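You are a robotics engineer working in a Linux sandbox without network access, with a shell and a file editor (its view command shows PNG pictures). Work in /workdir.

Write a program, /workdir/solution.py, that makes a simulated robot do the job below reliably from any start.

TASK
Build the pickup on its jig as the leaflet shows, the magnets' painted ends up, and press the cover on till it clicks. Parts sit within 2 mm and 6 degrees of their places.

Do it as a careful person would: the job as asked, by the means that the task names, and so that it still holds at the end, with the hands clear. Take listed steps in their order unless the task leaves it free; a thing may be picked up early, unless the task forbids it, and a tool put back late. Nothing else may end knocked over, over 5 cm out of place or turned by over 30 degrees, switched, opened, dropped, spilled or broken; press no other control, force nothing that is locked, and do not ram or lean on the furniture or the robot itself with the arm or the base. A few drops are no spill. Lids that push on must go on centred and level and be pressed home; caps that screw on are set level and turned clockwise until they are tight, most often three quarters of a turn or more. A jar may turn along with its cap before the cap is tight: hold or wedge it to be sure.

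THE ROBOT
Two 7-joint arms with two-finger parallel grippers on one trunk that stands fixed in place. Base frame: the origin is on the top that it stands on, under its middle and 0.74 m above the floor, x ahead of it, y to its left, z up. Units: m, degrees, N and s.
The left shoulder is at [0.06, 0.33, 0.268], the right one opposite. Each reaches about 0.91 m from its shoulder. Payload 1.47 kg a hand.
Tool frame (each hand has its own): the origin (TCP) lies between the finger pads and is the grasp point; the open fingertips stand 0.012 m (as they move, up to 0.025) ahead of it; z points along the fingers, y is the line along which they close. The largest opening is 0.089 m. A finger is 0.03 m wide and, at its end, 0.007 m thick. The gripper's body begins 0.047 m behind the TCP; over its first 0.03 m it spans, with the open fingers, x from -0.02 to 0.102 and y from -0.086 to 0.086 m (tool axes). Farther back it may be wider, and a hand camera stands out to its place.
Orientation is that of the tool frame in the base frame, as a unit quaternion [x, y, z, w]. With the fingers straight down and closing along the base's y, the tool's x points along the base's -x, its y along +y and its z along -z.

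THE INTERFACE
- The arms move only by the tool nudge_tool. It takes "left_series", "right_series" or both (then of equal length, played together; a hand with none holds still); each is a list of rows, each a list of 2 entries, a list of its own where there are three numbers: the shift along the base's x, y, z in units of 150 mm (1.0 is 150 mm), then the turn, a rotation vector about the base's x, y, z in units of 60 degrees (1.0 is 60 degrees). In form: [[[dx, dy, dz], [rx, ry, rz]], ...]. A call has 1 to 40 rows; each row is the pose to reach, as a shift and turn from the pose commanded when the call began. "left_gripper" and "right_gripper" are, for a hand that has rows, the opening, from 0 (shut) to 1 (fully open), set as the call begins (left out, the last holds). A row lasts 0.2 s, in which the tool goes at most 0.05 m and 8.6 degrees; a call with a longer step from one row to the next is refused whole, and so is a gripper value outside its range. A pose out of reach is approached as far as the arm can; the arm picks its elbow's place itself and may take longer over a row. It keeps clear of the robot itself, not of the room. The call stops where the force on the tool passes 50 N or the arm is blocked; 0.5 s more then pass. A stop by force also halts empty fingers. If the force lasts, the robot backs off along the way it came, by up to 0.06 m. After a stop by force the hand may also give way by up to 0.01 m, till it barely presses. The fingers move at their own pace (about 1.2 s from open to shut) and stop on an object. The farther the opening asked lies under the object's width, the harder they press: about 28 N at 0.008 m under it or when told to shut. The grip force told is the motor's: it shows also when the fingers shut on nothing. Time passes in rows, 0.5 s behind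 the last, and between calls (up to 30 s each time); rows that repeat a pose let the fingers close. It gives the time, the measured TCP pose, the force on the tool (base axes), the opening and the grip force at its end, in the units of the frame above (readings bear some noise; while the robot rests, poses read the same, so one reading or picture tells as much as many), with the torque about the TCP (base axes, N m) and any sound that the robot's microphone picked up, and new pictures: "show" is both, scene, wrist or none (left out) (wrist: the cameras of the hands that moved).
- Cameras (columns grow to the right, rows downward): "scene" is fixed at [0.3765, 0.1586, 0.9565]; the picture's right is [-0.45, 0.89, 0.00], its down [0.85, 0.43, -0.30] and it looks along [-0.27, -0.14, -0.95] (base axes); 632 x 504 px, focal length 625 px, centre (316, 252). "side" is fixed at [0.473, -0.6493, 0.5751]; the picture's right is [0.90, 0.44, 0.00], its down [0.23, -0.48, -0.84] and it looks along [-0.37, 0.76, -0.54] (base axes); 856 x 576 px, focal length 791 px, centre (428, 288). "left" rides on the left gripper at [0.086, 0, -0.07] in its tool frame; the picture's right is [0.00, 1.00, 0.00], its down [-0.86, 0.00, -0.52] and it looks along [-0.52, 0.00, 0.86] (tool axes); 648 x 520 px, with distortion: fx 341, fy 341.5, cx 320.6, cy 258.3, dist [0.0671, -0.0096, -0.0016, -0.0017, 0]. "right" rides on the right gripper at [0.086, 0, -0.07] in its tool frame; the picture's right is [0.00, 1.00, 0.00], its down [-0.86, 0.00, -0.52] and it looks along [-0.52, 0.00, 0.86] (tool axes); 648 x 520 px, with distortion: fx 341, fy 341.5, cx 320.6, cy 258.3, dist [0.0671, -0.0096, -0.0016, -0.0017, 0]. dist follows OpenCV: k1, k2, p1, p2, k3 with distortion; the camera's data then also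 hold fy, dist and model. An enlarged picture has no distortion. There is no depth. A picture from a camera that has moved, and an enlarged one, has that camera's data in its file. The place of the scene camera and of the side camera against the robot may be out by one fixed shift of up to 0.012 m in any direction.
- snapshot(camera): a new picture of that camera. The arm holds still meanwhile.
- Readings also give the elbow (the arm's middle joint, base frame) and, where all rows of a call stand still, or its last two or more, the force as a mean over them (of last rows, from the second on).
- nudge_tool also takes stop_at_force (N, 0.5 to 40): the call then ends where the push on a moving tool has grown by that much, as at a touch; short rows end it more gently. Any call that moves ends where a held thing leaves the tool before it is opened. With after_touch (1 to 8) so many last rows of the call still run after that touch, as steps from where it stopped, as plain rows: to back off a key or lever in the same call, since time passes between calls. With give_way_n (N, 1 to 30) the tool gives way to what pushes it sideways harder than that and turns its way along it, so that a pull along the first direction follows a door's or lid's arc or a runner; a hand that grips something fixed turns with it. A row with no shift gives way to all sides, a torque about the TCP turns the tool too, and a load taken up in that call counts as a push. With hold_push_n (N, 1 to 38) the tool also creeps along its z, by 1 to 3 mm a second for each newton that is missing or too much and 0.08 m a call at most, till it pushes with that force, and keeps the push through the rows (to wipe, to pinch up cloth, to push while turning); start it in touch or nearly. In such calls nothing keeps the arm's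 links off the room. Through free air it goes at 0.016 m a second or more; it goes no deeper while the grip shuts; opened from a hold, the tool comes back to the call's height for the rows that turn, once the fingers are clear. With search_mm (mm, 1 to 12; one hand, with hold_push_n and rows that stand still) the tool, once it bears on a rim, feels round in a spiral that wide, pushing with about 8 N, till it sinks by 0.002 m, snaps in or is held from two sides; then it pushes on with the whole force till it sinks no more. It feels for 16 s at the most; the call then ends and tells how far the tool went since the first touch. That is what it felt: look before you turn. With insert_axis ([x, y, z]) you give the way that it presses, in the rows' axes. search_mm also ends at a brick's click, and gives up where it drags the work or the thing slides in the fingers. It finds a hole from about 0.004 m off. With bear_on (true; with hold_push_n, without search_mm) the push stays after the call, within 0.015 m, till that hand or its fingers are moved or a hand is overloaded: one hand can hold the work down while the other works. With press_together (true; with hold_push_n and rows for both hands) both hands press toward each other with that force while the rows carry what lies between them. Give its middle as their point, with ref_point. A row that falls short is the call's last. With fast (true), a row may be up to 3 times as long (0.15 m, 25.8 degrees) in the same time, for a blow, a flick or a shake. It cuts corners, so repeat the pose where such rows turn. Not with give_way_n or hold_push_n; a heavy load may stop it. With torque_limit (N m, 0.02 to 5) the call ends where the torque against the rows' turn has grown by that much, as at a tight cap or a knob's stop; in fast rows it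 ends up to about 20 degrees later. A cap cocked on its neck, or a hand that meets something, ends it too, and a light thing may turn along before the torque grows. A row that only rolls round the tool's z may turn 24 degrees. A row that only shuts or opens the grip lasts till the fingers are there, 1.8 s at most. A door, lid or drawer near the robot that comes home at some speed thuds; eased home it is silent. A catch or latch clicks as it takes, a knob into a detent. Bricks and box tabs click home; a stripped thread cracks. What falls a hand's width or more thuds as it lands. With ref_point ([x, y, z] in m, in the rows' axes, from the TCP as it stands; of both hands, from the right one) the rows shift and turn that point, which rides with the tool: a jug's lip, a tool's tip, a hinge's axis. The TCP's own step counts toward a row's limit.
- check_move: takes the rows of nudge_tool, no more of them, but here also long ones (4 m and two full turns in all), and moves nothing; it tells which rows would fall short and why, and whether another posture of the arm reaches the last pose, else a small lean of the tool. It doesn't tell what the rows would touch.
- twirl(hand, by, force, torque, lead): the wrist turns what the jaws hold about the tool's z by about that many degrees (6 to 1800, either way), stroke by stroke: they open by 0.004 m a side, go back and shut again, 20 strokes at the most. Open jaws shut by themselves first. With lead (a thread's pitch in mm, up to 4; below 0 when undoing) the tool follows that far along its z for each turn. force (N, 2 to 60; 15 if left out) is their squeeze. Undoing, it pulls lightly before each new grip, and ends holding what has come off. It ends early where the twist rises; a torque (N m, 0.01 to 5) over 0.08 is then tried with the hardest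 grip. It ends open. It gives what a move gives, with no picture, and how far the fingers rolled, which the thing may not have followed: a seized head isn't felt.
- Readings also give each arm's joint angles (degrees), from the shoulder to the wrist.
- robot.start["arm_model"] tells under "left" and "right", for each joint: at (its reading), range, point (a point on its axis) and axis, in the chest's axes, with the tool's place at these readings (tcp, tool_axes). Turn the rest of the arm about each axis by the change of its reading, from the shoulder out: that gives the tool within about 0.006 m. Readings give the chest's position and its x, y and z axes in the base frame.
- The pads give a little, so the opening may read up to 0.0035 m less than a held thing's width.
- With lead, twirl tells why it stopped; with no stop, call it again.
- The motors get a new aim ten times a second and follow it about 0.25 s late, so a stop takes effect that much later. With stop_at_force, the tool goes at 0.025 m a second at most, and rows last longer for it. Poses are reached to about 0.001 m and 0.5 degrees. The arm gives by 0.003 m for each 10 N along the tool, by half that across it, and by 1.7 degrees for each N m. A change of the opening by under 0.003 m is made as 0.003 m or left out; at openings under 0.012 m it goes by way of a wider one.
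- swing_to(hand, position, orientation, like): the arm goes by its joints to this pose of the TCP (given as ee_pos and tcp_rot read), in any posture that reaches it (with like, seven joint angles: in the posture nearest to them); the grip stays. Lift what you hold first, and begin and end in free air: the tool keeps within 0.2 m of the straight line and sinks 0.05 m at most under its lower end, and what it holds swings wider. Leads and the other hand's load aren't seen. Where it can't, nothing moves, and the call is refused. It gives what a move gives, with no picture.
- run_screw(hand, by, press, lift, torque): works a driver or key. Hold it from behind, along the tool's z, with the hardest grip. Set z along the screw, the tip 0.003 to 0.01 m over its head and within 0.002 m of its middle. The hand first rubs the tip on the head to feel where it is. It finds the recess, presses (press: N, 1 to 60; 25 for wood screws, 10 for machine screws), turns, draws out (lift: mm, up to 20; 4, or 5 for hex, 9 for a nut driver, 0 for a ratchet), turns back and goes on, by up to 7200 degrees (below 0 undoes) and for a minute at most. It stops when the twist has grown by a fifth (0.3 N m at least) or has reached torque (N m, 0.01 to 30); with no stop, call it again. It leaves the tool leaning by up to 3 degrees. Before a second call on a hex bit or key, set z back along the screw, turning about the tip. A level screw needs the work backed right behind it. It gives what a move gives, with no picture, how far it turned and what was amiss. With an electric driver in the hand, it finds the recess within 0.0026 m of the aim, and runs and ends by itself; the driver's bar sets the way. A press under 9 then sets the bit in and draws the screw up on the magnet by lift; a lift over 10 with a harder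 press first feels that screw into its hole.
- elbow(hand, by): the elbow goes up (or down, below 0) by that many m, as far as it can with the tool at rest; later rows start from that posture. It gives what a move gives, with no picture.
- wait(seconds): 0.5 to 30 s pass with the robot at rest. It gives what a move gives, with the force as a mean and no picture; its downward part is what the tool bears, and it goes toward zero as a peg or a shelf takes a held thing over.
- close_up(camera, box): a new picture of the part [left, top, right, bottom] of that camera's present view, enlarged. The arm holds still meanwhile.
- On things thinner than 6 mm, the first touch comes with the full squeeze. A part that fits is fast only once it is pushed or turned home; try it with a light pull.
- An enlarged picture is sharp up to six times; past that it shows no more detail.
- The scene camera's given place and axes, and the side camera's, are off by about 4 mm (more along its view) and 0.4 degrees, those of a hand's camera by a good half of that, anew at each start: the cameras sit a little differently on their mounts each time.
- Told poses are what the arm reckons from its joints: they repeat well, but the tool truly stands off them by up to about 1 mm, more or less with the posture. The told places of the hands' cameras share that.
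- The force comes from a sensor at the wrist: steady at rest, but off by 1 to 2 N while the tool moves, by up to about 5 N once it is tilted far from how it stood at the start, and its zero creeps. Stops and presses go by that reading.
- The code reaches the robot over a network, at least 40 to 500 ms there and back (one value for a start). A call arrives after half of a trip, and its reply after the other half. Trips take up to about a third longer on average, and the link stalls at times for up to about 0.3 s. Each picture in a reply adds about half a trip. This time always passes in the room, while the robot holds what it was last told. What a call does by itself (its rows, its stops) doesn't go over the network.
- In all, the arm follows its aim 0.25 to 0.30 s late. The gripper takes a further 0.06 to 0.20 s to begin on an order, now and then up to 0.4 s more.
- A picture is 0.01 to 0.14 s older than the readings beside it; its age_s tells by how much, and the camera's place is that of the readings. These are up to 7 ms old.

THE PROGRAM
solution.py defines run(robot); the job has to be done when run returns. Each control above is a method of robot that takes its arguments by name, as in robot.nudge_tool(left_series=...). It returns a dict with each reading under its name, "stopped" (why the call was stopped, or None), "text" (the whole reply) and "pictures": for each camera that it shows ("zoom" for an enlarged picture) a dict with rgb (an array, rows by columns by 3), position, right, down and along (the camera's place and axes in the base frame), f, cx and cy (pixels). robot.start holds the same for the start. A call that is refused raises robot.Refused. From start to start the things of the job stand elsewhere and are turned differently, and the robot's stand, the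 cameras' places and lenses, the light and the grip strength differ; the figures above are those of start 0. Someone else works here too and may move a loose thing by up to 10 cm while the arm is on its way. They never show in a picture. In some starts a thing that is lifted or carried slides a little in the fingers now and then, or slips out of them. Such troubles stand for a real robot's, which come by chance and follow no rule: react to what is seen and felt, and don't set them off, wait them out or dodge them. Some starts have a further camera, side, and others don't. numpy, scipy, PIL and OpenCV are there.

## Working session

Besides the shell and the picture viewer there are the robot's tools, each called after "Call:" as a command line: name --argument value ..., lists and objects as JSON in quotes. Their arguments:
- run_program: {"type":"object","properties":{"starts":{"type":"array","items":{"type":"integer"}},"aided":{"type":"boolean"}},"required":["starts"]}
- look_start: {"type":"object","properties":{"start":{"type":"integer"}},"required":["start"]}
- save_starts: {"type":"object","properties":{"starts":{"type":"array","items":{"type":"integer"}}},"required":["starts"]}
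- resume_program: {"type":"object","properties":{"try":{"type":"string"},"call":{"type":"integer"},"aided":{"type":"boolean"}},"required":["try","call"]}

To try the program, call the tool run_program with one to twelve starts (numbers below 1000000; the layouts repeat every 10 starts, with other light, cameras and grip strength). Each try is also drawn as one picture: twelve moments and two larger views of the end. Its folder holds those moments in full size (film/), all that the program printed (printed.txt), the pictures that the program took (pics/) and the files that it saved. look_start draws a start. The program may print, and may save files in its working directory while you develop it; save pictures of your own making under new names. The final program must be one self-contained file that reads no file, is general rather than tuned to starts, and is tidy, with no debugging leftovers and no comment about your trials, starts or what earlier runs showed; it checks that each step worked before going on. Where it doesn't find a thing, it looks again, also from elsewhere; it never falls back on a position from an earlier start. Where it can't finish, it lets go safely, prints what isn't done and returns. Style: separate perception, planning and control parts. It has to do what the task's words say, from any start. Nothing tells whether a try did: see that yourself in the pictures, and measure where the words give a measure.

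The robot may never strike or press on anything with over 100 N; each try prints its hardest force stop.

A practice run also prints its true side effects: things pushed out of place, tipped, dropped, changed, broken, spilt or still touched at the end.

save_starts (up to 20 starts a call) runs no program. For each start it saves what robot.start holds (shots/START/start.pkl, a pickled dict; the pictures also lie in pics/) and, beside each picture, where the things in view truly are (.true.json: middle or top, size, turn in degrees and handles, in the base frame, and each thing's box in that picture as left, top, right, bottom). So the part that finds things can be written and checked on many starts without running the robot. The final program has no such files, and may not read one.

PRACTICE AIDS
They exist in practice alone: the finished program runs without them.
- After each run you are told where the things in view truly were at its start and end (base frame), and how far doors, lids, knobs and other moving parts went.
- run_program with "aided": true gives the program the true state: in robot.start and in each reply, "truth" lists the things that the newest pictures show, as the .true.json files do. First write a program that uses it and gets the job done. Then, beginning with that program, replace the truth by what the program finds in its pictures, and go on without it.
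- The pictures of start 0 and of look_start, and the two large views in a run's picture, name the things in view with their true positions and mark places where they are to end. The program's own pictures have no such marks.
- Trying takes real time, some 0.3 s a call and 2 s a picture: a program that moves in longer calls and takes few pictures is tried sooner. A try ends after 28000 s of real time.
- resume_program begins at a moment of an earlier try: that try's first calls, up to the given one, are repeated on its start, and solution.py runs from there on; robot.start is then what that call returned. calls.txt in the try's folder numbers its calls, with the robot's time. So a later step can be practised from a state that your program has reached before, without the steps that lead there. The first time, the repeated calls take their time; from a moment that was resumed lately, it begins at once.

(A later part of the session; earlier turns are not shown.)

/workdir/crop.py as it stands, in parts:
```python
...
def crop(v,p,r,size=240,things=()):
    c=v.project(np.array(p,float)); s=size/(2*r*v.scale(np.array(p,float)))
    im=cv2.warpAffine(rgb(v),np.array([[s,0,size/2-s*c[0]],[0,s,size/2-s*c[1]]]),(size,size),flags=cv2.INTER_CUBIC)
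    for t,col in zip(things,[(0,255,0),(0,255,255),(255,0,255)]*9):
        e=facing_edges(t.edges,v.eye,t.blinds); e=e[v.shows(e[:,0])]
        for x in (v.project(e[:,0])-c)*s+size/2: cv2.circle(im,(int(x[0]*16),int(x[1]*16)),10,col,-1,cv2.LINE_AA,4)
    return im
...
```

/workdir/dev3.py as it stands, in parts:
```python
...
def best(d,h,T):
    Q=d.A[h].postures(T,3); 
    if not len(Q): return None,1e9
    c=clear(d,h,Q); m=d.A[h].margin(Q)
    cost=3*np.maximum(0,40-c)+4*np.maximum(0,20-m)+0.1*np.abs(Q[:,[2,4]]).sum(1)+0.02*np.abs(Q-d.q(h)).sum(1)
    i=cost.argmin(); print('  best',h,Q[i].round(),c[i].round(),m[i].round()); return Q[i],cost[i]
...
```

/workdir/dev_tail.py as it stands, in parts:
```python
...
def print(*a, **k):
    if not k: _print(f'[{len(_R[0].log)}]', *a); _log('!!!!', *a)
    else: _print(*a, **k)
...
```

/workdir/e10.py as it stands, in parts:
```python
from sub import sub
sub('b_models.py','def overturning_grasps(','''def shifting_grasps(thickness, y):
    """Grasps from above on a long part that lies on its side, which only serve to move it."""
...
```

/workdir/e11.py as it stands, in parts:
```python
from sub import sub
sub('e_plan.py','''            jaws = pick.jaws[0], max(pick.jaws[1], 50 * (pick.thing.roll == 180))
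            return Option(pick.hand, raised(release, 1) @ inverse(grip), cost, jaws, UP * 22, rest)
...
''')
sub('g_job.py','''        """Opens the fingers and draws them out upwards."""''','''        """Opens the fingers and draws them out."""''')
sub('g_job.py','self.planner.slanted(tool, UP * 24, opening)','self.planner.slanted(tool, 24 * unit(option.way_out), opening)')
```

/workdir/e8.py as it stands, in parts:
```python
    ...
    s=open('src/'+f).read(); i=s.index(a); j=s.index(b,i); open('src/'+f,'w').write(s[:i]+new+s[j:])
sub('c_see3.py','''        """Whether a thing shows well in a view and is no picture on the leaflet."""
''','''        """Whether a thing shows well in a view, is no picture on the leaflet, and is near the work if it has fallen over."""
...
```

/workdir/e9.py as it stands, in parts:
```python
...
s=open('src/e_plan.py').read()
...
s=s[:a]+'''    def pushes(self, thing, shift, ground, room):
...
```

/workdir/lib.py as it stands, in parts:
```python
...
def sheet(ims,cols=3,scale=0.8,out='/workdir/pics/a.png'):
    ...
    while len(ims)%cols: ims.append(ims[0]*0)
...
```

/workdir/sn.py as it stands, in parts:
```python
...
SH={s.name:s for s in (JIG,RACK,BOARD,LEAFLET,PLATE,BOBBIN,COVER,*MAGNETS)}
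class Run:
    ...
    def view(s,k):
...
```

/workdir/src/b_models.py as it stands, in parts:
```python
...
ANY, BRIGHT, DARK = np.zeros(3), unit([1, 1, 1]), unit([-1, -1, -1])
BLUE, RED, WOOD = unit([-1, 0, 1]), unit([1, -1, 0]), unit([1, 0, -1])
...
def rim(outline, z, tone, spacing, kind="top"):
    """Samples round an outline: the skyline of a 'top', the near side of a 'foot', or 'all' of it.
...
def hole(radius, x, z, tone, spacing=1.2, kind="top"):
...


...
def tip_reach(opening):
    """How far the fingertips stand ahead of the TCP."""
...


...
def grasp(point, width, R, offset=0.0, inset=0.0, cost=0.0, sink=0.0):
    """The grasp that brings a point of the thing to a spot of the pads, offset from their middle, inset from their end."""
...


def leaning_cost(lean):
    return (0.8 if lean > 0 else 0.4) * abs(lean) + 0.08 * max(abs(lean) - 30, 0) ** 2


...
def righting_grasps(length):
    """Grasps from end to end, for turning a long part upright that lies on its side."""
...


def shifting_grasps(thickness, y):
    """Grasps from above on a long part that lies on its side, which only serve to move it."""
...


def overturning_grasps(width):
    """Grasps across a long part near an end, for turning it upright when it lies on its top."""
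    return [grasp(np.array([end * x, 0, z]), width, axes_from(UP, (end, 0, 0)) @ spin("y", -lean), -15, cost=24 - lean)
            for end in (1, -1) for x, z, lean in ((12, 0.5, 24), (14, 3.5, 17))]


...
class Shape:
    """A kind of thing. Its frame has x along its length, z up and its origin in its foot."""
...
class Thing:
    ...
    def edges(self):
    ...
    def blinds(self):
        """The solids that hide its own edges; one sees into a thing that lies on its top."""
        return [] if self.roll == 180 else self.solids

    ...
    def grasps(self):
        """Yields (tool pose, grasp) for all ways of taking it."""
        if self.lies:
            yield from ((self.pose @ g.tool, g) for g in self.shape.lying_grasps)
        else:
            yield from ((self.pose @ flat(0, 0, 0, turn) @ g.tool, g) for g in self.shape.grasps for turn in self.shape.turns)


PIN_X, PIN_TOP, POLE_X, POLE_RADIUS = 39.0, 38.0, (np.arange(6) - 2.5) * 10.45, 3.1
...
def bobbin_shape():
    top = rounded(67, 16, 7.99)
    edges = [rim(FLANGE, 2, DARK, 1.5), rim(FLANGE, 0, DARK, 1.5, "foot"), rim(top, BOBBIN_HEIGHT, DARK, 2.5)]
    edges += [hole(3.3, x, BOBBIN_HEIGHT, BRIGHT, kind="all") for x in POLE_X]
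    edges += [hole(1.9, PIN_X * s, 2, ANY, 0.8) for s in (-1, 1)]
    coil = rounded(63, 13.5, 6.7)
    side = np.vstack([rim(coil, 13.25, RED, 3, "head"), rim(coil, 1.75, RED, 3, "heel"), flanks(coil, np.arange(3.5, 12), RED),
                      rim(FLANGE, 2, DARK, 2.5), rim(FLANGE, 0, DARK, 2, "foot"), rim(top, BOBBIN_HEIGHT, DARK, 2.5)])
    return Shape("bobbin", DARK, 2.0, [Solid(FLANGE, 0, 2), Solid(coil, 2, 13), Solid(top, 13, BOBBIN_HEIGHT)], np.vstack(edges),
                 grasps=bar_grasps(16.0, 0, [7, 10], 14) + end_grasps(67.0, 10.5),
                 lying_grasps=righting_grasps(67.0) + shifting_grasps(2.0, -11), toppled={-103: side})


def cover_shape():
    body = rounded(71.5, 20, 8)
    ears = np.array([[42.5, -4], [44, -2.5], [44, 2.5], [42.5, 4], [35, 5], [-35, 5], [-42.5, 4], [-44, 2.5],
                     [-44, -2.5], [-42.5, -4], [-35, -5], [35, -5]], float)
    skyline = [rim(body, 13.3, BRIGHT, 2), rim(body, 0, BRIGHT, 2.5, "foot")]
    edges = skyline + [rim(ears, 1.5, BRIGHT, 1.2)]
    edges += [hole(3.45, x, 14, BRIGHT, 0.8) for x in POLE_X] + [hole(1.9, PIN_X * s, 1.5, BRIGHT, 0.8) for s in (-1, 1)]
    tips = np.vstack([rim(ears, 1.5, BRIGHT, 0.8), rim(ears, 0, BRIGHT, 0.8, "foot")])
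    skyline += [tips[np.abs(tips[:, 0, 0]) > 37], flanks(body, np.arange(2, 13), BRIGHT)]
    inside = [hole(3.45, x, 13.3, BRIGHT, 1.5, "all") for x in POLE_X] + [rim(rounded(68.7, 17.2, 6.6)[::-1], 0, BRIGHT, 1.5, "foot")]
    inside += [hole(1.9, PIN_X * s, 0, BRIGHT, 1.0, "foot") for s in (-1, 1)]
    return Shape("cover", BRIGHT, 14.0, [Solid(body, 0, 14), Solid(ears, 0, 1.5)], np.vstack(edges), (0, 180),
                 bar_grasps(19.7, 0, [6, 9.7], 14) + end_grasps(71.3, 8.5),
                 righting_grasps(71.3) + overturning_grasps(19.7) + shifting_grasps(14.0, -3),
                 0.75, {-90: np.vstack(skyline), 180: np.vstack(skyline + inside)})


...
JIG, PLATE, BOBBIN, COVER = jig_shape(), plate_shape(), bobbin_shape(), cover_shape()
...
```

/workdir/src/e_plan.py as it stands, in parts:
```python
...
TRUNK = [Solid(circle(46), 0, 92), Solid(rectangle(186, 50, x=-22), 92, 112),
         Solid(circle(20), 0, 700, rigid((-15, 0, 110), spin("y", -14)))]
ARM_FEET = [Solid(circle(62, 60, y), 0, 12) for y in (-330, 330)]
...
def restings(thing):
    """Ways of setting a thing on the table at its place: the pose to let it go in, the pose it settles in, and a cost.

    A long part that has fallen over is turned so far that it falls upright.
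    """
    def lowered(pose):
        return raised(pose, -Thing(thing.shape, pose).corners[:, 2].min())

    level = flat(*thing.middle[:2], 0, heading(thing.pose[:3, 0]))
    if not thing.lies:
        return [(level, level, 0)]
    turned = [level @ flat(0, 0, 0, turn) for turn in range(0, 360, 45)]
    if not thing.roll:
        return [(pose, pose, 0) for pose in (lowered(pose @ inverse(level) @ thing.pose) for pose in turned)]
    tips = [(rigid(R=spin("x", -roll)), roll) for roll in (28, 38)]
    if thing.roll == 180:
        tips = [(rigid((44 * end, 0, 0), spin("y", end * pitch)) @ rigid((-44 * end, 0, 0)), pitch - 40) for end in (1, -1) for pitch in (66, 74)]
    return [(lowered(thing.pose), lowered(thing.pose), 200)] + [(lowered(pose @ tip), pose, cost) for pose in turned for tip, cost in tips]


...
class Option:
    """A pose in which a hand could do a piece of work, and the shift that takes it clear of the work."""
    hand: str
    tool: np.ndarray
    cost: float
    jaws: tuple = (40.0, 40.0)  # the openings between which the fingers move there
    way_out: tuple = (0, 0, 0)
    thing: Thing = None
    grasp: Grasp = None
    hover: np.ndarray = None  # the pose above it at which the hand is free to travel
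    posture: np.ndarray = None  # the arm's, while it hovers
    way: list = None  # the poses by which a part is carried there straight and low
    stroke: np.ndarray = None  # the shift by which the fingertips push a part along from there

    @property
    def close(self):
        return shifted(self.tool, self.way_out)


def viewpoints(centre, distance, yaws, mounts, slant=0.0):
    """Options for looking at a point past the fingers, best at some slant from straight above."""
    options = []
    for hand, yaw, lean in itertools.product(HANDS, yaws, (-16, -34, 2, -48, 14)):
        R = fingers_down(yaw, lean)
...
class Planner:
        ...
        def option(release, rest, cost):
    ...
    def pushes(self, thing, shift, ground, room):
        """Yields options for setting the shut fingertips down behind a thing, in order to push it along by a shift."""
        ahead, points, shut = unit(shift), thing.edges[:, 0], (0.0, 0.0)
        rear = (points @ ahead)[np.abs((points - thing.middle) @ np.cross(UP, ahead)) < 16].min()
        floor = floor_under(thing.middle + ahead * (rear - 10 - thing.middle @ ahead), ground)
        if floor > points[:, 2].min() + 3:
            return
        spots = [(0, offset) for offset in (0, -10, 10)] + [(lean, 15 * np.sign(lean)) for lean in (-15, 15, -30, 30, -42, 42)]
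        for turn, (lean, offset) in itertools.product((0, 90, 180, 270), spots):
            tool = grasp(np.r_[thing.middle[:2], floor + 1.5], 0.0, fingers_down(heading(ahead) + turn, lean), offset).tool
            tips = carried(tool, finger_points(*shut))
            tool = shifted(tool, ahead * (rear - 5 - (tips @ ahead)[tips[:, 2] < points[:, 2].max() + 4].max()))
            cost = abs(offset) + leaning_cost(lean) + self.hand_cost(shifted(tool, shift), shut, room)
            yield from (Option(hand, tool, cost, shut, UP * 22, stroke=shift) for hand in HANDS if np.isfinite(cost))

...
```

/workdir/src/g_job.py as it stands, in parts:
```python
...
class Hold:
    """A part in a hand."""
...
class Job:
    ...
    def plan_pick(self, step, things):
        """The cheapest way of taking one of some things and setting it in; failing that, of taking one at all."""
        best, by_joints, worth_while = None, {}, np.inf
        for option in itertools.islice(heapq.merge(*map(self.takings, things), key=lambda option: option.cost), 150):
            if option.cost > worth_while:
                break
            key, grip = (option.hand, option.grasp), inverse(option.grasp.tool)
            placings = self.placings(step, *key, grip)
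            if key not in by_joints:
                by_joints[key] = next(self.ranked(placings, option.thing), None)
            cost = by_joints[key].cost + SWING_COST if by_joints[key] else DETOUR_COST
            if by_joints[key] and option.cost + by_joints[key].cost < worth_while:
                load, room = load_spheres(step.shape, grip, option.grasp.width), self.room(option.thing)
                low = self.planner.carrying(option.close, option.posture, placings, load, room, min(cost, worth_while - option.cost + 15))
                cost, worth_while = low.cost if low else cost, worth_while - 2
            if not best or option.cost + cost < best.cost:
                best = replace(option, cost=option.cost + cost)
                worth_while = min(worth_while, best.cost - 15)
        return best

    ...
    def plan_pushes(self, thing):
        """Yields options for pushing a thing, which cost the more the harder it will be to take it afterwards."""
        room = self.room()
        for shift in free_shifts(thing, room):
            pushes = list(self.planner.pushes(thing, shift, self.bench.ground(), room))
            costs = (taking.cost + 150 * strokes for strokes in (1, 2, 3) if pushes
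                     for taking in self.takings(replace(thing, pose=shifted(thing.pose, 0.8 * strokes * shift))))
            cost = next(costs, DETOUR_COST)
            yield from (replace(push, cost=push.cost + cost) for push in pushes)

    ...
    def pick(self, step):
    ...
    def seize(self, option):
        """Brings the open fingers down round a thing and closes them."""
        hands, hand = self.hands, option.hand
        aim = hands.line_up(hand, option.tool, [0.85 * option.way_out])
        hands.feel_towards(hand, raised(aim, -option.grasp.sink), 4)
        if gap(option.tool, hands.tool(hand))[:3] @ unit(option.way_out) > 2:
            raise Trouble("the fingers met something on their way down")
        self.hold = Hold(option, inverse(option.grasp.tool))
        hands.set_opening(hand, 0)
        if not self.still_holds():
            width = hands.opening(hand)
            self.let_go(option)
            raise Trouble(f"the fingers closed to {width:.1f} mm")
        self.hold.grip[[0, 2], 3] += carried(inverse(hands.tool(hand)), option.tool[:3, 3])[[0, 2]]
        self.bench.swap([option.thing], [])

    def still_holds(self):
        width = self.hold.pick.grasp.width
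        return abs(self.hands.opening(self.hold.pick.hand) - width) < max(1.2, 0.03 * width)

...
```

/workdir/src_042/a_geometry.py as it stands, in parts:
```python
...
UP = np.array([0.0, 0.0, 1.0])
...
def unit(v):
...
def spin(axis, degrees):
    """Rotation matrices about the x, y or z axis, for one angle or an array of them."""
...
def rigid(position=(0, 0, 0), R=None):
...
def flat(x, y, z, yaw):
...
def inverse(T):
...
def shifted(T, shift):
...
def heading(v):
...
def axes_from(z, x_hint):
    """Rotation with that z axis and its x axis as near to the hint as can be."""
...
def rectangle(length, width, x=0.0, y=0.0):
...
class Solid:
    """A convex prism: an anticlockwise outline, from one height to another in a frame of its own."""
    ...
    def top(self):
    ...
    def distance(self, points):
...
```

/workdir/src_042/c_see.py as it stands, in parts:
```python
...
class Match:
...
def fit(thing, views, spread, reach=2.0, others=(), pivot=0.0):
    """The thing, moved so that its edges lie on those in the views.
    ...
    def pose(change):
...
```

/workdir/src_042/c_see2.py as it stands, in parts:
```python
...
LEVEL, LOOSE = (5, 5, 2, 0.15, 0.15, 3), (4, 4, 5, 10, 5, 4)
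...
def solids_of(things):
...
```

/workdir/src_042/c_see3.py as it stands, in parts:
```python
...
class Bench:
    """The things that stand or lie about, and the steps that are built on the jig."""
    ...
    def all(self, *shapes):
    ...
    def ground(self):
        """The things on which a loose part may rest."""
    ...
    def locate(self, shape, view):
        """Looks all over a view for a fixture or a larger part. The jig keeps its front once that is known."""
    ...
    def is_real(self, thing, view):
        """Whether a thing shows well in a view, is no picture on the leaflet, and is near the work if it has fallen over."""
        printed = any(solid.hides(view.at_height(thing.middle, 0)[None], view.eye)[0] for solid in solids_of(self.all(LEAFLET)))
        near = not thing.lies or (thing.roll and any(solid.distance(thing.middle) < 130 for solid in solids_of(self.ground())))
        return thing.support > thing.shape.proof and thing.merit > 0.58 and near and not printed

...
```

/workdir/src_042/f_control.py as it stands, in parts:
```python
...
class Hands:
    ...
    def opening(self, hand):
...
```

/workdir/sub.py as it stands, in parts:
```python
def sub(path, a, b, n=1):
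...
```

```bash
cd /workdir && cat dev_tail.py; cat lg.sh chk.sh pk.sh; cat t63.py t64.py t67.py
```

```text
import pickle as _pickle, time as _time, traceback as _tb, functools as _ft
np.set_printoptions(precision=1, suppress=True, linewidth=200)
_LOG = open('log.txt', 'w'); _R = [None]; _SNAP = []
def _log(*a):
    r = _R[0]; print(f'[{len(r.log):3d} {r.t:5.0f}]', *a, file=_LOG, flush=True)
class _Rec:
    def __init__(s, robot):
        s.r, s.start, s.Refused, s.log, s.t0, s.t, s.truth = robot, robot.start, robot.Refused, [], _time.time(), 0, {}
    def __getattr__(s, name):
        def f(**kw):
            try: r = getattr(s.r, name)(**kw)
            except s.r.Refused as e:
                s.log.append((name, kw, 'Refused: ' + str(e))); _log('   REFUSED', name, str(e)[:200]); raise
            s.log.append((name, kw, r)); s.t = r.get('t', s.t)
            if name == 'close_up':
                s.truth = r.get('truth', []); _log('   picture', kw['camera'])
            elif name == 'check_move':
                if 'short' in r['text']: _log('   check SHORT', r['text'][-170:])
            else:
                h = kw.get('hand') or ('left' if 'left_series' in kw else 'right')
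                extra = [l for l in r['text'].split('\n') if not l.startswith(('left_', 'right_', 'chest', 't:', 'left joints', 'right joints'))]
                q = np.array(r[h + '_joint angles'])
                _log('  ', name[:5], h[0], np.array(r[h + '_ee_pos']) * 1e3, 'w', round(r[h + '_grip_width'] * 1e3, 1), 'F', np.array(r[h + '_force']), q.round().astype(int),
                     ('dq %.0f' % np.abs(q - kw['like']).max()) if 'like' in kw else '', *[f'{k}={v}' for k, v in kw.items() if k in ('stop_at_force', 'search_mm')], ' | '.join(extra)[:170])
            return r
        return f
_NAME = {PLATE: 'copper base plate', BOBBIN: 'wound bobbin', COVER: 'pickup cover', JIG: 'pickup jig', RACK: 'magnet rack', BOARD: 'pickup parts board', RED_MAGNET: 'red-tipped pole magnet', BLUE_MAGNET: 'blue-tipped pole magnet', LEAFLET: 'pickup leaflet'}
def _s(t):
    if isinstance(t, Thing):
        s = f'<{t.shape.name[:6]} {t.pose[:3, 3]} y{heading(t.pose[:3, 0]):.0f} t{t.tilt:.1f} s{t.support:.2f}/{t.sight:.2f}'
        c = t.middle if t.shape not in (PLATE, BOBBIN) else t.middle - 4 * t.pose[:3, 1]
        cand = [x for x in _R[0].truth if x['name'] == _NAME.get(t.shape) and 'centre' in x]
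        if cand and t.shape is not LEAFLET:
            x = min(cand, key=lambda x: np.linalg.norm(np.array(x['centre']) * 1e3 - c)); e = c - np.array(x['centre']) * 1e3
            if np.linalg.norm(e) < 30: s += f" err{e} tt{x.get('tilt')}"
        return s + '>'
    if isinstance(t, Option):
        return f'<opt {t.hand} c{t.cost:.0f} {t.tool[:3, 3]} lean{angle_between(t.tool[:3, 2], -UP):.0f} yaw{heading(t.tool[:3, 0]):.0f} g{t.grasp.cost if t.grasp else 0:.0f} {None if t.posture is None else t.posture.round().astype(int)}>'
    if isinstance(t, Step): return t.name
    if isinstance(t, list): return '[' + ' '.join(_s(x) for x in t) + ']'
    if isinstance(t, np.ndarray): return str(t[:3, 3] if t.shape == (4, 4) else t)
    return str(t)
def _wrap(owner, name, show=lambda a, r: _s(r)):
    f = owner[name] if isinstance(owner, dict) else getattr(owner, name)
    def g(*a, **k):
        t0 = _time.process_time(); r = f(*a, **k); _log(name, show(a, r), f'({_time.process_time() - t0:.1f}s)'); return r
    owner.__setitem__(name, g) if isinstance(owner, dict) else setattr(owner, name, g)
def _snap(tag, view, things): _SNAP.append((len(_R[0].log), tag, view.pose, [(t.shape.name, t.pose) for t in things if t]))
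def _things(a, r): _snap('review', a[1], a[0].things); return '\n      '.join([''] + [_s(t) for t in a[0].things if a[1].frames(t.middle)])
_wrap(Bench, 'review', _things)
_wrap(Bench, 'measure', lambda a, r: (_snap('measure', a[2][0], [r]), _s(r))[1])
_wrap(Bench, 'sight_assembly', lambda a, r: (_snap('jig', a[1], [a[0].one(JIG)] + a[0].assembly()), f'{_s(r)} {_s(a[0].one(JIG))}')[1])
_wrap(Bench, 'lift_of')
_wrap(globals(), 'find_held', lambda a, r: (_snap('held', a[3], [r]), f'{_s(r)} moved {gap(a[2], inverse(a[1]) @ r.pose)}')[1])
_wrap(globals(), 'true_mount', lambda a, r: None if r is None else gap(inverse(a[1]) @ a[0].pose, r))
_wrap(Job, 'push_out'); _wrap(Job, 'poise', lambda a, r: f'{_s(r[0])} {r[0].stroke}'); _wrap(Job, 'carry'); _wrap(Job, 'plan_pick'); _wrap(Job, 'follow_up'); _wrap(Job, 'press'); _wrap(Job, 'insert', lambda a, r: f'search={a[3]} lift {r:.1f}'); _wrap(Job, 'set_aside'); _wrap(Job, 'make_room'); _wrap(Job, 'look_closer'); _wrap(Job, 'look_behind_jig', lambda a, r: _s(a[0].bench.all(LEAFLET)))
_wrap(Planner, 'route', lambda a, r: r and len(r)); _wrap(Planner, 'explore', lambda a, r: r and len(r))
_wrap(Job, 'build', lambda a, r: '=========== done ' + a[1].name)
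_glide = Hands.glide
def _g(self, hand, way):
    arm, q = Arm(self.robot.start, hand), self.posture(hand)
    for p in way: q = q if q is None else arm.follow(q, p)
    r = _glide(self, hand, way); _log('glide', r, len(way), 'drift', None if q is None else (self.posture(hand) - q).round().astype(int)); return r
Hands.glide = _g
_DROP = DROPRATE; _MODE = 'DROPMODE'
if 'short' in _MODE: del STEPS[2:8]
_rng = np.random.default_rng(); _due = {}
class _Dropper:
    def __init__(s, robot): s.r, s.start, s.Refused, s.t, s.w = robot, robot.start, robot.Refused, 0, {}
    def drop(s, h, rows):
        _log('   DROP'); still = [[[0, 0, 0], [0, 0, 0]]]
        s.r.nudge_tool(**{h + '_series': rows or still, h + '_gripper': (s.w[h] + 0.008) / 0.0889}); del _due[h]
        r = s.r.nudge_tool(**{h + '_series': still, h + '_gripper': 0}); r['stopped'] = 'the held thing left the tool'; return r
    def __getattr__(s, name):
        def f(**kw):
            h = kw.get('hand') or kw.get('camera') or ('left' if 'left_series' in kw else 'right'); g = kw.get(h + '_gripper')
            if g: _due.pop(h, None)
            if name == 'nudge_tool' and h in _due and s.t + 0.2 * len(kw[h + '_series']) + 0.5 > _due[h] and len(kw) == 1:
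                rows = np.array(kw[h + '_series']); k = int(np.clip((_due[h] - s.t) / 0.2, 0, len(rows) - 1))
                if k: s.r.nudge_tool(**{h + '_series': rows[:k].tolist()})
                return s.drop(h, (rows[k:k + 3] - rows[k - 1] * (k > 0)).tolist() if k < 8 else (rows[k:k + 3] - rows[k - 1]).reshape(-1, 2, 3).__mul__([[1], [0]]).tolist())
            r = getattr(s.r, name)(**kw); s.t = r.get('t', s.t)
            if g == 0 and 0.004 < r[h + '_grip_width'] and abs(r[h + '_grip_width'] - 0.05) > 0.003 and _rng.random() < _DROP * (0.5 if abs(r[h + '_grip_width'] - 0.03) < 0.002 else 1):
                _due[h], s.w[h] = s.t + _rng.uniform(1.5, 9), r[h + '_grip_width']
            return r
        return f
_print = print
def print(*a, **k):
    if not k: _print(f'[{len(_R[0].log)}]', *a); _log('!!!!', *a)
    else: _print(*a, **k)
_MODEL = {'left': {'point': [[0.06, 0.33, 0.0], [0.06, 0.33, 0.0], [-0.018, 0.3919, 0.2756], [0.028, 0.3735, 0.2928], [0.349, 0.2316, 0.2816], [0.349, 0.2316, 0.2816], [0.4178, 0.1994, 0.1846]], 'axis': [[0.0, 0.0, -1.0], [0.6217, 0.7832, 0.0], [0.2663, -0.2114, -0.9404], [0.4, 0.9119, -0.0917], [-0.877, 0.4099, 0.2507], [0.4233, 0.906, -0.0003], [0.0004, 0.0001, 1.0]], 'range': [[-175.0, 175.0], [-116.0, 118.0], [-175.0, 175.0], [-3.0, 181.0], [-175.0, 175.0], [-95.0, 178.0], [-175.0, 175.0]]}, 'right': {'point': [[0.06, -0.33, 0.0], [0.06, -0.33, 0.0], [0.0486, -0.4284, 0.2758], [0.0936, -0.4035, 0.2865], [0.3762, -0.2043, 0.2256], [0.3762, -0.2043, 0.2256], [0.4352, -0.1568, 0.1284]], 'axis': [[0.0, 0.0, 1.0], [-0.9934, 0.115, 0.0], [-0.0389, -0.3358, 0.9411], [-0.5153, 0.8137, 0.269], [0.7203, 0.5813, -0.3784], [-0.6284, 0.7779, -0.0011], [-0.0013, -0.0025, -1.0]], 'range': [[-175.0, 175.0], [-116.0, 118.0], [-175.0, 175.0], [-3.0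, 181.0], [-175.0, 175.0], [-95.0, 178.0], [-175.0, 175.0]]}}
def _resume(robot):
    st = dict(robot.start); pics = {}; st.update(robot.r.wait(seconds=0.5))
    for h in HANDS: r = robot.r.snapshot(camera=h); pics.update(r['pictures'])
    st.update(pictures=pics, arm_model=_MODEL); robot.start = st
    n = int(_MODE.split('built')[1]); build = Job.build
    def b(self, step):
        if not self.bench.things:
            self.survey(JIG); self.bench.things = self.bench.all(*FIXTURES, LEAFLET); self.astray = True; self.bench.built = STEPS[:n]
        if STEPS.index(step) == n: build(self, step)
    Job.build = b
_call = Hands.call
def _capped(self, control, **k):
    if len(_R[0].log) == _CAP and not _SNAP[-1][1] == 'cap': _SNAP.append((0, 'cap', np.eye(4), [])); raise Impasse('dev cap')
    return _call(self, control, **k)
Hands.call = _capped; _CAP = 260 if 'built' in _MODE else 750
_run = run
def run(robot):
    rec = _R[0] = _Rec(_Dropper(robot) if _DROP else robot)
    if 'built' in _MODE: _resume(rec)
    try: _run(rec)
    except Exception: print(_tb.format_exc())
    print('real', round(_time.time() - rec.t0), 'cpu', round(_time.process_time()), 'sim', rec.t)
    _pickle.dump((robot.start, rec.log), open('rec.pkl', 'wb')); _pickle.dump(_SNAP, open('snap.pkl', 'wb'))
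#!/bin/bash
# lg.sh run from to [regex to drop]
awk -v a=$2 -v b=$3 '/^\[/{split(substr($0,2),w," "); n=w[1]+0} n>=a&&n<=b' runs/$1/log.txt | grep -v -E "picture|route|${4:-zzzz}" | sed -E 's/ +/ /g; s/\[ /[/g; s/ \]/]/g; s/ \([0-9.]+s\)//; s/stopped in row/st/; s/the force on the tool changed by as much as was asked.*/touch/' | cut -c1-190
for r in runs/$1_*; do echo "== $r"; grep -E "leant|DROP|SHORT|glide False|!!!!|make_room True|set_aside.*\(([1-9]|0\.[1-9])|look_closer|out of reach|route None|search=True|thud|lift_of None|dq [2-9][0-9]|dq 1[0-9][0-9]" $r/log.txt | sed -E 's/ +/ /g; s/F \[[^]]*\]//; s/\[ /[/g; s/\(0\.0s\)//' | cut -c1-${2:-130} | head -${3:-14}; echo "refused $(grep -c REFUSED $r/log.txt)"; done
grep "picture" runs/$1/log.txt | cut -c2-4 | awk -v a=$2 -v b=$3 '$1>=a&&$1<=b{printf "%s,",$1}'; echo
exec(open('sn.py').read().split("if __name__")[0])
exec(open('crop.py').read().split('\n',2)[2].split('if __name__')[0])
CASES=[('027_start25',COVER,337,9999),('035_start0',COVER,128,200),('034_start6',COVER,320,999),('035_start2',BOBBIN,110,200),('022_start5',BOBBIN,235,999),('027_start23',BOBBIN,72,999),('035_start12',PLATE,42,70),('034_start8',BOBBIN,77,999)]
NM={COVER:'cover',BOBBIN:'bobbin',PLATE:'copper'}
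ims=[]
for run,shape,a,b in [CASES[int(i)] for i in sys.argv[1:]]:
    R=Run(run); n=0
    for k,(nm,kw,r) in enumerate(R.L,1):
        if nm=='close_up' and a<=k<=b and n<8:
            x=[x for x in r['truth'] if NM[shape] in x['name']]
            if not x: continue
            p=1e3*np.array(x[0]['centre']); v=R.view(k)
            if not v.frames(p): continue
            B=Bench(); last=[y for y in R.N if y[1]=='review' and y[0]<=k][-1]; B.things=[Thing(SH[m],q) for m,q in last[3] if m in('jig','rack','board')]
            t0=time.time(); f=B.locate(shape,v); n+=1; c=f.middle-4*f.pose[:3,1]*(shape is not COVER)
            print(run,k,'px %.1f'%v.scale(p),'err',(c-p).round(1),'tilt',round(f.tilt),x[0]['tilt'],'s %.2f/%.2f'%(f.support,f.sight),'%.1fs'%(time.time()-t0))
            im=crop(v,p,55,things=[f]); cv2.putText(im,str(k),(5,18),0,0.55,(0,255,255),1); ims.append(im)
sheet(ims,8,0.8,'/workdir/pics/a%s.png'%sys.argv[1])
exec(open('sn.py').read().split("if __name__")[0])
def job_of(run,k,built):
    R=Run(run); P=Planner(R.S); B=Bench()
    last=[x for x in R.N if x[1]=='review' and x[0]<=k][-1]
    B.things=[Thing(SH[n],p) for n,p in last[3]]; B.built=STEPS[:built]
    class H:
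        def postures(s): return {h:PARKED for h in HANDS}
    j=Job.__new__(Job); j.bench=B; j.planner=P; j.hands=H(); j.behind=back_row(B.one(JIG),B.one(LEAFLET)); return j
if __name__=='__main__':
    j=job_of('036_start41',152,3); B=j.bench; t=B.all(RED_MAGNET)[0]; t0=time.time(); o=j.plan_pick(STEPS[3],[t]); print(o and (o.hand,o.cost,o.grasp.width,angle_between(o.tool[:3,2],-UP)),time.time()-t0)
    B.things.remove(t); grip=inverse(o.grasp.tool); opts=list(j.planner.resting_places(o,grip,j.room()))
    low=j.planner.carrying(o.close,o.posture,opts,load_spheres(t.shape,grip,o.grasp.width),j.room()); print(low.cost,low.thing.middle)
    B.things.append(low.thing); o=j.plan_pick(STEPS[3],[low.thing]); print(o and (o.hand,o.cost,o.grasp.width,angle_between(o.tool[:3,2],-UP)))
exec(open('sn.py').read().split("if __name__")[0])
for s in sys.argv[1:]:
    R=Run(f'036_start{s}'); ks=[k for k,(n,kw,r) in enumerate(R.L,1) if n=='close_up' and k<28]
    last=[y for y in R.N if y[1]=='review'][2]; B=Bench(); B.things=[Thing(SH[m],q) for m,q in last[3] if m in('jig','rack','board','leaflet')]; out=[]
    for k in ks:
        v=R.view(k)
        if v.eye[2]<400: continue
        for shape in (BOBBIN,COVER):
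            f=B.locate(shape,v)
            if f.roll: out.append(f'{shape.name[:3]}{f.roll} {f.support:.2f}/{f.sight:.1f}@{f.middle[0]:.0f},{f.middle[1]:.0f}'*int(f.merit>0.55))
    print(s,*filter(None,out),flush=True)
```

View /workdir/pics/a.png

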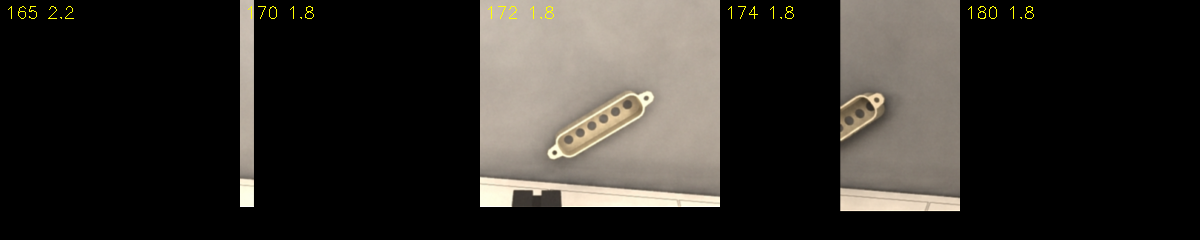

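```bash
cd /workdir && cat src/c_see.py | sed -n 120,204p; cat crop.py sn.py
```

```text
def fit(thing, views, spread, reach=2.0, others=(), pivot=0.0):
    """The thing, moved so that its edges lie on those in the views.

    spread: how far it may be from where it is believed to be, along and about its own axes, which meet at the height pivot.
    """
    def pose(change):
        return thing.pose @ rigid(UP * pivot) @ twist(change) @ rigid(-UP * pivot)

    change, prior = np.zeros(6), np.diag(np.asarray(spread, float) ** -2.0)
    for stage in (reach, 0.6 * reach, 0.3 * reach + 0.2, 0.5, 0.4):
        match = Match(Thing(thing.shape, pose(change)), views, stage, others)
        for _ in range(3):
            miss = match.misses(pose(change))
            slopes = np.column_stack([match.misses(pose(change + 0.01 * e)) - miss for e in np.eye(6)]) / 0.01
            weights = match.trust / (1 + (miss / (0.8 * stage)) ** 2) * 80 / max(len(miss), 80) / 0.3 ** 2
            change -= np.linalg.solve(slopes.T * weights @ slopes + prior, slopes.T * weights @ miss + prior @ change)
    return Thing(thing.shape, pose(change), match.support(pose(change)), match.sight)


class Plan:
    """What a view shows of a level plane, as a picture in the base frame's x and y."""

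    def __init__(self, view, z, cell, around=None, radius=400.0):
        around, corners = view.aim(z) if around is None else around, view.footprint(z)[:, :2]
        low = np.maximum(corners.min(0), around[:2] - radius)
        high = np.maximum(np.minimum(corners.max(0), around[:2] + radius), low + 8 * cell)
        x, y = np.meshgrid(*[np.arange(a, b, cell) for a, b in zip(low, high)])
        self.cell, self.points = cell, np.dstack([x, y, np.full(x.shape, float(z))])
        self.image = view.colours(view.project(self.points), 0.35 * cell * view.scale(view.aim(z)))
        self.seen = view.frames(self.points).astype(np.uint8)

    def slopes(self, tone):
        """The directions in which a tone rises, each as long as the rise is plain, up to one."""
        level = self.image @ tone.astype(np.float32)
        rise = np.dstack([cv2.Sobel(level, -1, 1, 0), cv2.Sobel(level, -1, 0, 1)]) / 4
        rise *= cv2.erode(self.seen, np.ones((3, 3)))[..., None]
        return rise / np.sqrt((rise ** 2).sum(2, keepdims=True) + 0.08 ** 2)


def peaks(score, apart, count):
    """Indices of the highest values that lie some cells apart, best first."""
    tops = np.argwhere(score >= cv2.dilate(score, np.ones((2 * int(apart) + 1,) * 2)))
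    return [tuple(top) for top in tops[np.argsort(-score[tuple(tops.T)])[:count]]]


def matches(outlines, tone, plan):
    """How well each of some outlines, given as rows of (point, tangent), fits the steps of a tone all over a plan view."""
    half = int(max(np.linalg.norm(outline[:, 0, :2], axis=1).max() for outline in outlines) / plan.cell) + 2
    slopes = cv2.copyMakeBorder(plan.slopes(tone), half, half, half, half, cv2.BORDER_CONSTANT)
    slopes = cv2.GaussianBlur(slopes, (0, 0), 0.7)
    scores = []
    for outline in outlines:
        columns, rows = np.round(outline[:, 0, :2] / plan.cell).astype(int).T + half
        template = np.zeros((2 * half + 1, 2 * half + 1, 2), np.float32)
        np.add.at(template, (rows, columns), np.cross(UP, outline[:, 1])[:, :2] / len(outline))
        scores.append(cv2.matchTemplate(slopes, template, cv2.TM_CCORR))
    return np.array(scores)


def guesses(shape, tone, plan, yaws, count):
    """The level poses at which a shape's plainest edges best match the steps of a tone in a plan view."""
    edges = shape.edges[np.abs(shape.edges[:, 0, 2] - shape.level) < 2.5]
    scores = matches([moved_edges(edges, flat(0, 0, 0, yaw)) for yaw in yaws], tone, plan)
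    return [flat(*(plan.points[top] - UP * shape.level), yaws[scores.argmax(0)[top]])
            for top in peaks(scores.max(0), 5 / plan.cell, count)]


def tumbled(thing, tone, view, rolls, rises, count):
    """The poses near a level part's in which it best matches a view if it is propped up, and rolled by one of some angles."""
    shape, middle = thing.shape, thing.middle
    plan, poses, outlines = Plan(view, middle[2], 1.2, middle, 62), [], []
    for roll, rise, end, yaw in itertools.product(rolls, rises, (1, -1), (-4, 0, 4)):
        ends = middle + np.outer((-42, 42), end * level_direction(heading(thing.pose[:3, 0]) + yaw))
        along = unit(view.at_height(ends[1], middle[2] + rise) - view.at_height(ends[0], middle[2] - rise))
        R = axes_from(np.cross(along, np.cross(UP, along)), along) @ spin("x", roll)
        part = Thing(shape, rigid(middle - R @ UP * shape.height / 2, R))
        edges = facing_edges(part.edges, view.eye, part.blinds)
        signs = np.trunc(1.01 * edges[:, 4:] @ tone).sum(1, keepdims=True)
        points, onward = (view.at_height(edges[:, 0] + way * signs * edges[:, 1], middle[2]) for way in (0, 0.1))
        poses.append(part.pose)
        outlines.append(np.stack([points - middle, unit(onward - points)], 1))
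    scores = matches(outlines, tone, plan).reshape(len(poses), -1) * (np.linalg.norm(plan.points - middle, axis=2) < 16).ravel()
    return [shifted(poses[i], plan.points.reshape(-1, 3)[scores[i].argmax()] - middle) for i in np.argsort(-scores.max(1))[:count]]
# crop.py RUN x y z radius k1 k2 ... : enlarged crops round a point
exec(open('sn.py').read().split("if __name__")[0])
def crop(v,p,r,size=240,things=()):
    c=v.project(np.array(p,float)); s=size/(2*r*v.scale(np.array(p,float)))
    im=cv2.warpAffine(rgb(v),np.array([[s,0,size/2-s*c[0]],[0,s,size/2-s*c[1]]]),(size,size),flags=cv2.INTER_CUBIC)
    for t,col in zip(things,[(0,255,0),(0,255,255),(255,0,255)]*9):
        e=facing_edges(t.edges,v.eye,t.blinds); e=e[v.shows(e[:,0])]
        for x in (v.project(e[:,0])-c)*s+size/2: cv2.circle(im,(int(x[0]*16),int(x[1]*16)),10,col,-1,cv2.LINE_AA,4)
    return im
if __name__=='__main__':
    ims=[]
    for spec in sys.argv[1:]:
        run,p,ks=spec.split(':'); R=Run(run); *p,r=map(float,p.split(','))
        for k in ks.split(','):
            v=R.view(int(k.strip('d'))); im=crop(v,p,r,things=R.things(int(k.strip('d'))) if 'd' in k else ()); cv2.putText(im,f'{k} {v.scale(np.array(p)):.1f}',(5,18),0,0.55,(0,255,255),1); ims.append(im)
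    sheet(ims,5,1.0)
exec(open('/workdir/lib.py').read())
SH={s.name:s for s in (JIG,RACK,BOARD,LEAFLET,PLATE,BOBBIN,COVER,*MAGNETS)}
class Run:
    def __init__(s,run):
        s.dir=f'/workdir/runs/{run}'; s.S,s.L=pickle.load(open(s.dir+'/rec.pkl','rb')); s.N=pickle.load(open(s.dir+'/snap.pkl','rb'))
    def readings(s,k):
        R=dict(s.S)
        for n,kw,r in s.L[:k]:
            if isinstance(r,dict): R.update(r)
        return R
    def view(s,k):
        n,kw,r=s.L[k-1]; assert n=='close_up',n; h=kw['camera']; R=s.readings(k); T=tool_of(R,h); w=1000*R[h+'_grip_width']
        pic=r['pictures']['zoom']; p0=camera_pose(pic)
        poses=[x[2] for x in s.N if x[0]>=k and np.linalg.norm(x[2][:3,3]-p0[:3,3])<12]
        v=View(pic,poses[0] if poses else p0,Thing(finger_shape(w),T).solids+TRUNK); v.tool=T; v.truth=r.get('truth'); return v
    def things(s,k,tag=None): return [Thing(SH[n],p) for x in s.N if x[0]==k and (tag is None or x[1]==tag) for n,p in x[3]]
if __name__=='__main__':
    R=Run(sys.argv[1]); ims=[]
    for a in sys.argv[2:]:
        k=int(a.strip('r')); v=R.view(k); im=rgb(v) if 'r' in a else draw(v,R.things(k)); cv2.putText(im,str(k),(5,25),0,0.8,(0,255,255),2); ims.append(im)
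    sheet(ims,2 if len(ims)<=4 else 3,1.0 if len(ims)<=4 else 0.8)
```

```bash
cd /workdir && cat > t72.py <<'E'
exec(open('sn.py').read().split("if __name__")[0])
R=Run('045_start2'); k=172; v=R.view(k); B=Bench(); last=[y for y in R.N if y[1]=='review' and y[0]<=k][-1]; B.things=[Thing(SH[m],q) for m,q in last[3] if m in('jig','rack','board','leaflet')]
f=B.locate(COVER,v); print(f.middle,f.roll,f.support,f.sight,B.is_real(f,v),min(s.distance(f.middle) for s in solids_of(B.ground())))
E
python3 t72.py; python3 crop.py 045_start7:207,66,8,60:165,167,185,187
```

```text
[351.88 -70.22   7.  ] 180 0.9479166666666666 1.0 False 144.62117024272573
```

View /workdir/pics/a.png

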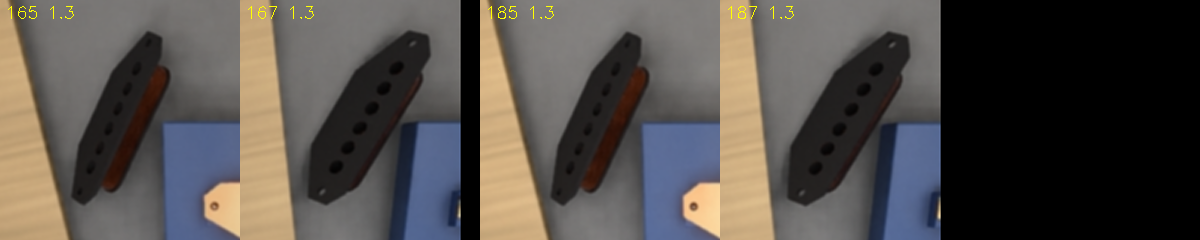

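```bash
cd /workdir && cat > ed1.py <<'E'
from sub import sub
# 1 head
sub('e_plan.py','''rigid((-15, 0, 110), spin("y", -14)))]''','''rigid((-15, 0, 110), spin("y", -14))), Solid(rectangle(115, 120, x=-122), 780, 880)]''')
# 2 pushes
sub('g_job.py','self.planner.pushes(thing, shift, self.bench.ground(), room)','self.planner.pushes(thing, shift, self.bench.all(JIG), room)')
sub('e_plan.py','''"""Yields options for setting the shut fingertips down behind a thing, in order to push it along by a shift."""''',
 '''"""Yields options for setting the shut fingertips down behind a thing, in order to push it along by a shift.

        ground: what they may bear on besides the table, as it is too heavy to be dragged along.
        """''')
# 3 rolled plate
sub('b_models.py','''def leaning_cost(lean):''','''def levelled(tool, width):
    """A tool pose rolled till the fingers close level, with both tips as low as the lower one was."""
    across, tips = tool[:3, 1], rigid(UP * tip_reach(width))
    level = unit(across * [1, 1, 0])
    R = axes_from(np.cross(tool[:3, 0], level), np.cross(level, tool[:3, 2]))
    return rigid((tool @ tips)[:3, 3] - UP * abs(across[2]) * width / 2, R) @ inverse(tips)


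def leaning_cost(lean):''')
sub('b_models.py','''        if self.lies:
            yield from ((self.pose @ g.tool, g) for g in self.shape.lying_grasps)
        else:
            yield from ((self.pose @ flat(0, 0, 0, turn) @ g.tool, g) for g in self.shape.grasps for turn in self.shape.turns)
''','''        grasps, turns = (self.shape.lying_grasps, (0,)) if self.lies else (self.shape.grasps, self.shape.turns)
        for g, turn in itertools.product(grasps, turns):
            tool = self.pose @ flat(0, 0, 0, turn) @ g.tool
            yield levelled(tool, g.width) if g.sink > 1 else tool, g
''')
sub('e_plan.py','''    @property
    def close(self):
        return shifted(self.tool, self.way_out)
''','''    @property
    def close(self):
        return shifted(self.tool, self.way_out)

    @property
    def grip(self):
        """The thing's pose in the tool frame."""
        return inverse(self.tool) @ self.thing.pose
''')
sub('g_job.py','key, grip = (option.hand, option.grasp), inverse(option.grasp.tool)','key, grip = (option.hand, option.grasp), option.grip')
sub('g_job.py','self.hold = Hold(option, inverse(option.grasp.tool))','self.hold = Hold(option, option.grip)')
sub('g_job.py','''        width = self.hold.pick.grasp.width
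        return abs(self.hands.opening(self.hold.pick.hand) - width) < max(1.2, 0.03 * width)''','''        width = self.hold.pick.grasp.width
        return abs(self.hands.opening(self.hold.pick.hand) - width) < np.clip(0.1 * width, 1.2, 3)''')
sub('e_plan.py','''        return [(level, level, 0)]''','''        return [(level, level, 0)] + [(lowered(thing.pose), level, 60)] * (thing.tilt > 3)''')
# 4 bobbin on its top
sub('b_models.py','''def overturning_grasps(width):
    """Grasps across a long part near an end, for turning it upright when it lies on its top."""
    return [grasp(np.array([end * x, 0, z]), width,''','''def overturning_grasps(width, y):
    """Grasps across a long part near an end, for turning it upright when it lies on its top."""
    return [grasp(np.array([end * x, y, z]), width,''')
sub('b_models.py','overturning_grasps(19.7)','overturning_grasps(19.7, 0)')
sub('b_models.py','''    return Shape("bobbin", DARK''','''    underside = np.vstack(edges[:2] + [rim(coil, 13.25, RED, 1.5, "head")] + [hole(3.3, x, 0, BRIGHT, kind="all") for x in POLE_X])
    return Shape("bobbin", DARK''')
sub('b_models.py','''lying_grasps=righting_grasps(67.0) + shifting_grasps(2.0, -11), toppled={-103: side})''',
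 '''lying_grasps=righting_grasps(67.0) + overturning_grasps(30.0, -4) + shifting_grasps(2.0, -11),
                 toppled={-103: side, 180: underside})''')
sub('b_models.py','''"""The solids that hide its own edges; one sees into a thing that lies on its top."""
        return [] if self.roll == 180 else self.solids''','''"""The solids that hide its own edges; one sees into the cover when it lies on its top."""
        return [] if self.roll == 180 and self.shape is COVER else self.solids''')
# 5 nearness
sub('c_see3.py','solid.distance(thing.middle) < 130','solid.distance(thing.middle) < 220')
E
python3 ed1.py && cat lib.py | head -20; cat > t73.py <<'E'
exec(open('sn.py').read().split("if __name__")[0])
exec(open('crop.py').read().split('\n',2)[2].split('if __name__')[0])
R=Run('045_start7'); ims=[]; p=np.array([207,66,8.])
for k in (165,167,185,187):
    v=R.view(k); B=Bench(); last=[y for y in R.N if y[1]=='review' and y[0]<=k][-1]; B.things=[Thing(SH[m],q) for m,q in last[3] if m in('jig','rack','board','leaflet')]
    t0=time.time(); f=B.locate(BOBBIN,v); print(k,f.middle-4*f.pose[:3,1],f.roll,round(f.tilt),round(f.support,2),f.sight,B.is_real(f,v),round(time.time()-t0,1))
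    ims.append(crop(v,p,60,things=[f]))
sheet(ims,5,1.0)
E
python3 t73.py
```

```text
import pickle,glob,sys,time
for _f in sorted(glob.glob('/workdir/src/*.py')):
    exec(compile(open(_f).read(),_f,'exec'))
np.set_printoptions(precision=2,suppress=True,linewidth=170)
def rgb(view): return np.clip(np.exp(view.image)-12,0,255).astype('u1')[...,::-1].copy()
def draw(view,things,im=None,col=(0,255,0)):
    im=rgb(view) if im is None else im
    for t in things:
        e=facing_edges(t.edges,view.eye,t.solids); e=e[view.shows(e[:,0])]
        for x in view.project(e[:,0]): cv2.circle(im,(int(x[0]*16),int(x[1]*16)),14,col,-1,cv2.LINE_AA,4)
    return im
def sheet(ims,cols=3,scale=0.8,out='/workdir/pics/a.png'):
    ims=[cv2.resize(i,None,fx=scale,fy=scale,interpolation=cv2.INTER_AREA) for i in ims]
    h=max(i.shape[0] for i in ims); w=max(i.shape[1] for i in ims); ims=[np.pad(i,((0,h-i.shape[0]),(0,w-i.shape[1]),(0,0))) for i in ims]
    while len(ims)%cols: ims.append(ims[0]*0)
    cv2.imwrite(out,np.vstack([np.hstack(ims[i:i+cols]) for i in range(0,len(ims),cols)]))
CAM=rigid((85.5,0,-70.2),Rotation.from_matrix([[0,-0.8563,-0.5165],[1,0,0],[0,-0.5165,0.8563]]).as_matrix())
class Replay:
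    """Feeds recorded replies to the program's classes, in order."""
    class Refused(Exception): pass
165 [208.55  68.92   9.97] 0 23 0.58 1.0 True 3.1
167 [204.11  71.03  25.64] 180 126 0.75 1.0 True 2.9
185 [208.28  68.77  13.21] 0 24 0.57 1.0 False 2.8
187 [204.95  66.64  13.98] 180 130 0.78 1.0 True 2.8
```

```bash
cd /workdir && cat > t74.py <<'E'
exec(open('sn.py').read().split("if __name__")[0])
exec(open('crop.py').read().split('\n',2)[2].split('if __name__')[0])
R=Run('045_start7'); ims=[]; p=np.array([207,66,8.])
for k in (165,167,185,187):
    v=R.view(k); x=[x for x in v.truth if 'bobbin' in x['name']][0]
    if k==165: print(x)
    c=1e3*np.array(x['centre']); best=None
    for yaw in np.arange(0,360,5.):
        P=rigid(c,spin('z',yaw)@spin('x',180))@rigid((0,4,-7.5))
        f=fit(Thing(BOBBIN,P),[v],(3,3,1,.1,.1,3),2.0)
        if best is None or f.support>best.support: best=f
    f=best; g=fit(f,[v],LOOSE,2.0); print(k,f.middle,heading(f.pose[:3,0]),f.support,g.tilt,g.support); ims.append(crop(v,p,60,things=[f]))
sheet(ims,5,1.0)
E
python3 t74.py
```

```text
{'name': 'wound bobbin', 'centre': [0.207, 0.066, 0.008], 'size': [0.088, 0.03, 0.015], 'yaw': -28.0, 'tilt': 131, 'foot_top_z': [-0.008, 0.024]}
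165 [208.22  69.8    7.78] 151.68678557289283 0.35973414475352844 169.66867134131493 0.40101349192524427
167 [206.35  64.18   8.34] -32.118271665762826 0.36735199236412247 149.28412419036005 0.4271709803423817
185 [207.94  70.13   7.83] 151.71694005948626 0.3689100302927097 155.43250363522534 0.6213404958508909
187 [205.59  64.4    8.22] -32.584416444595696 0.3547575503654345 143.69567884617166 0.4307910296569268
```

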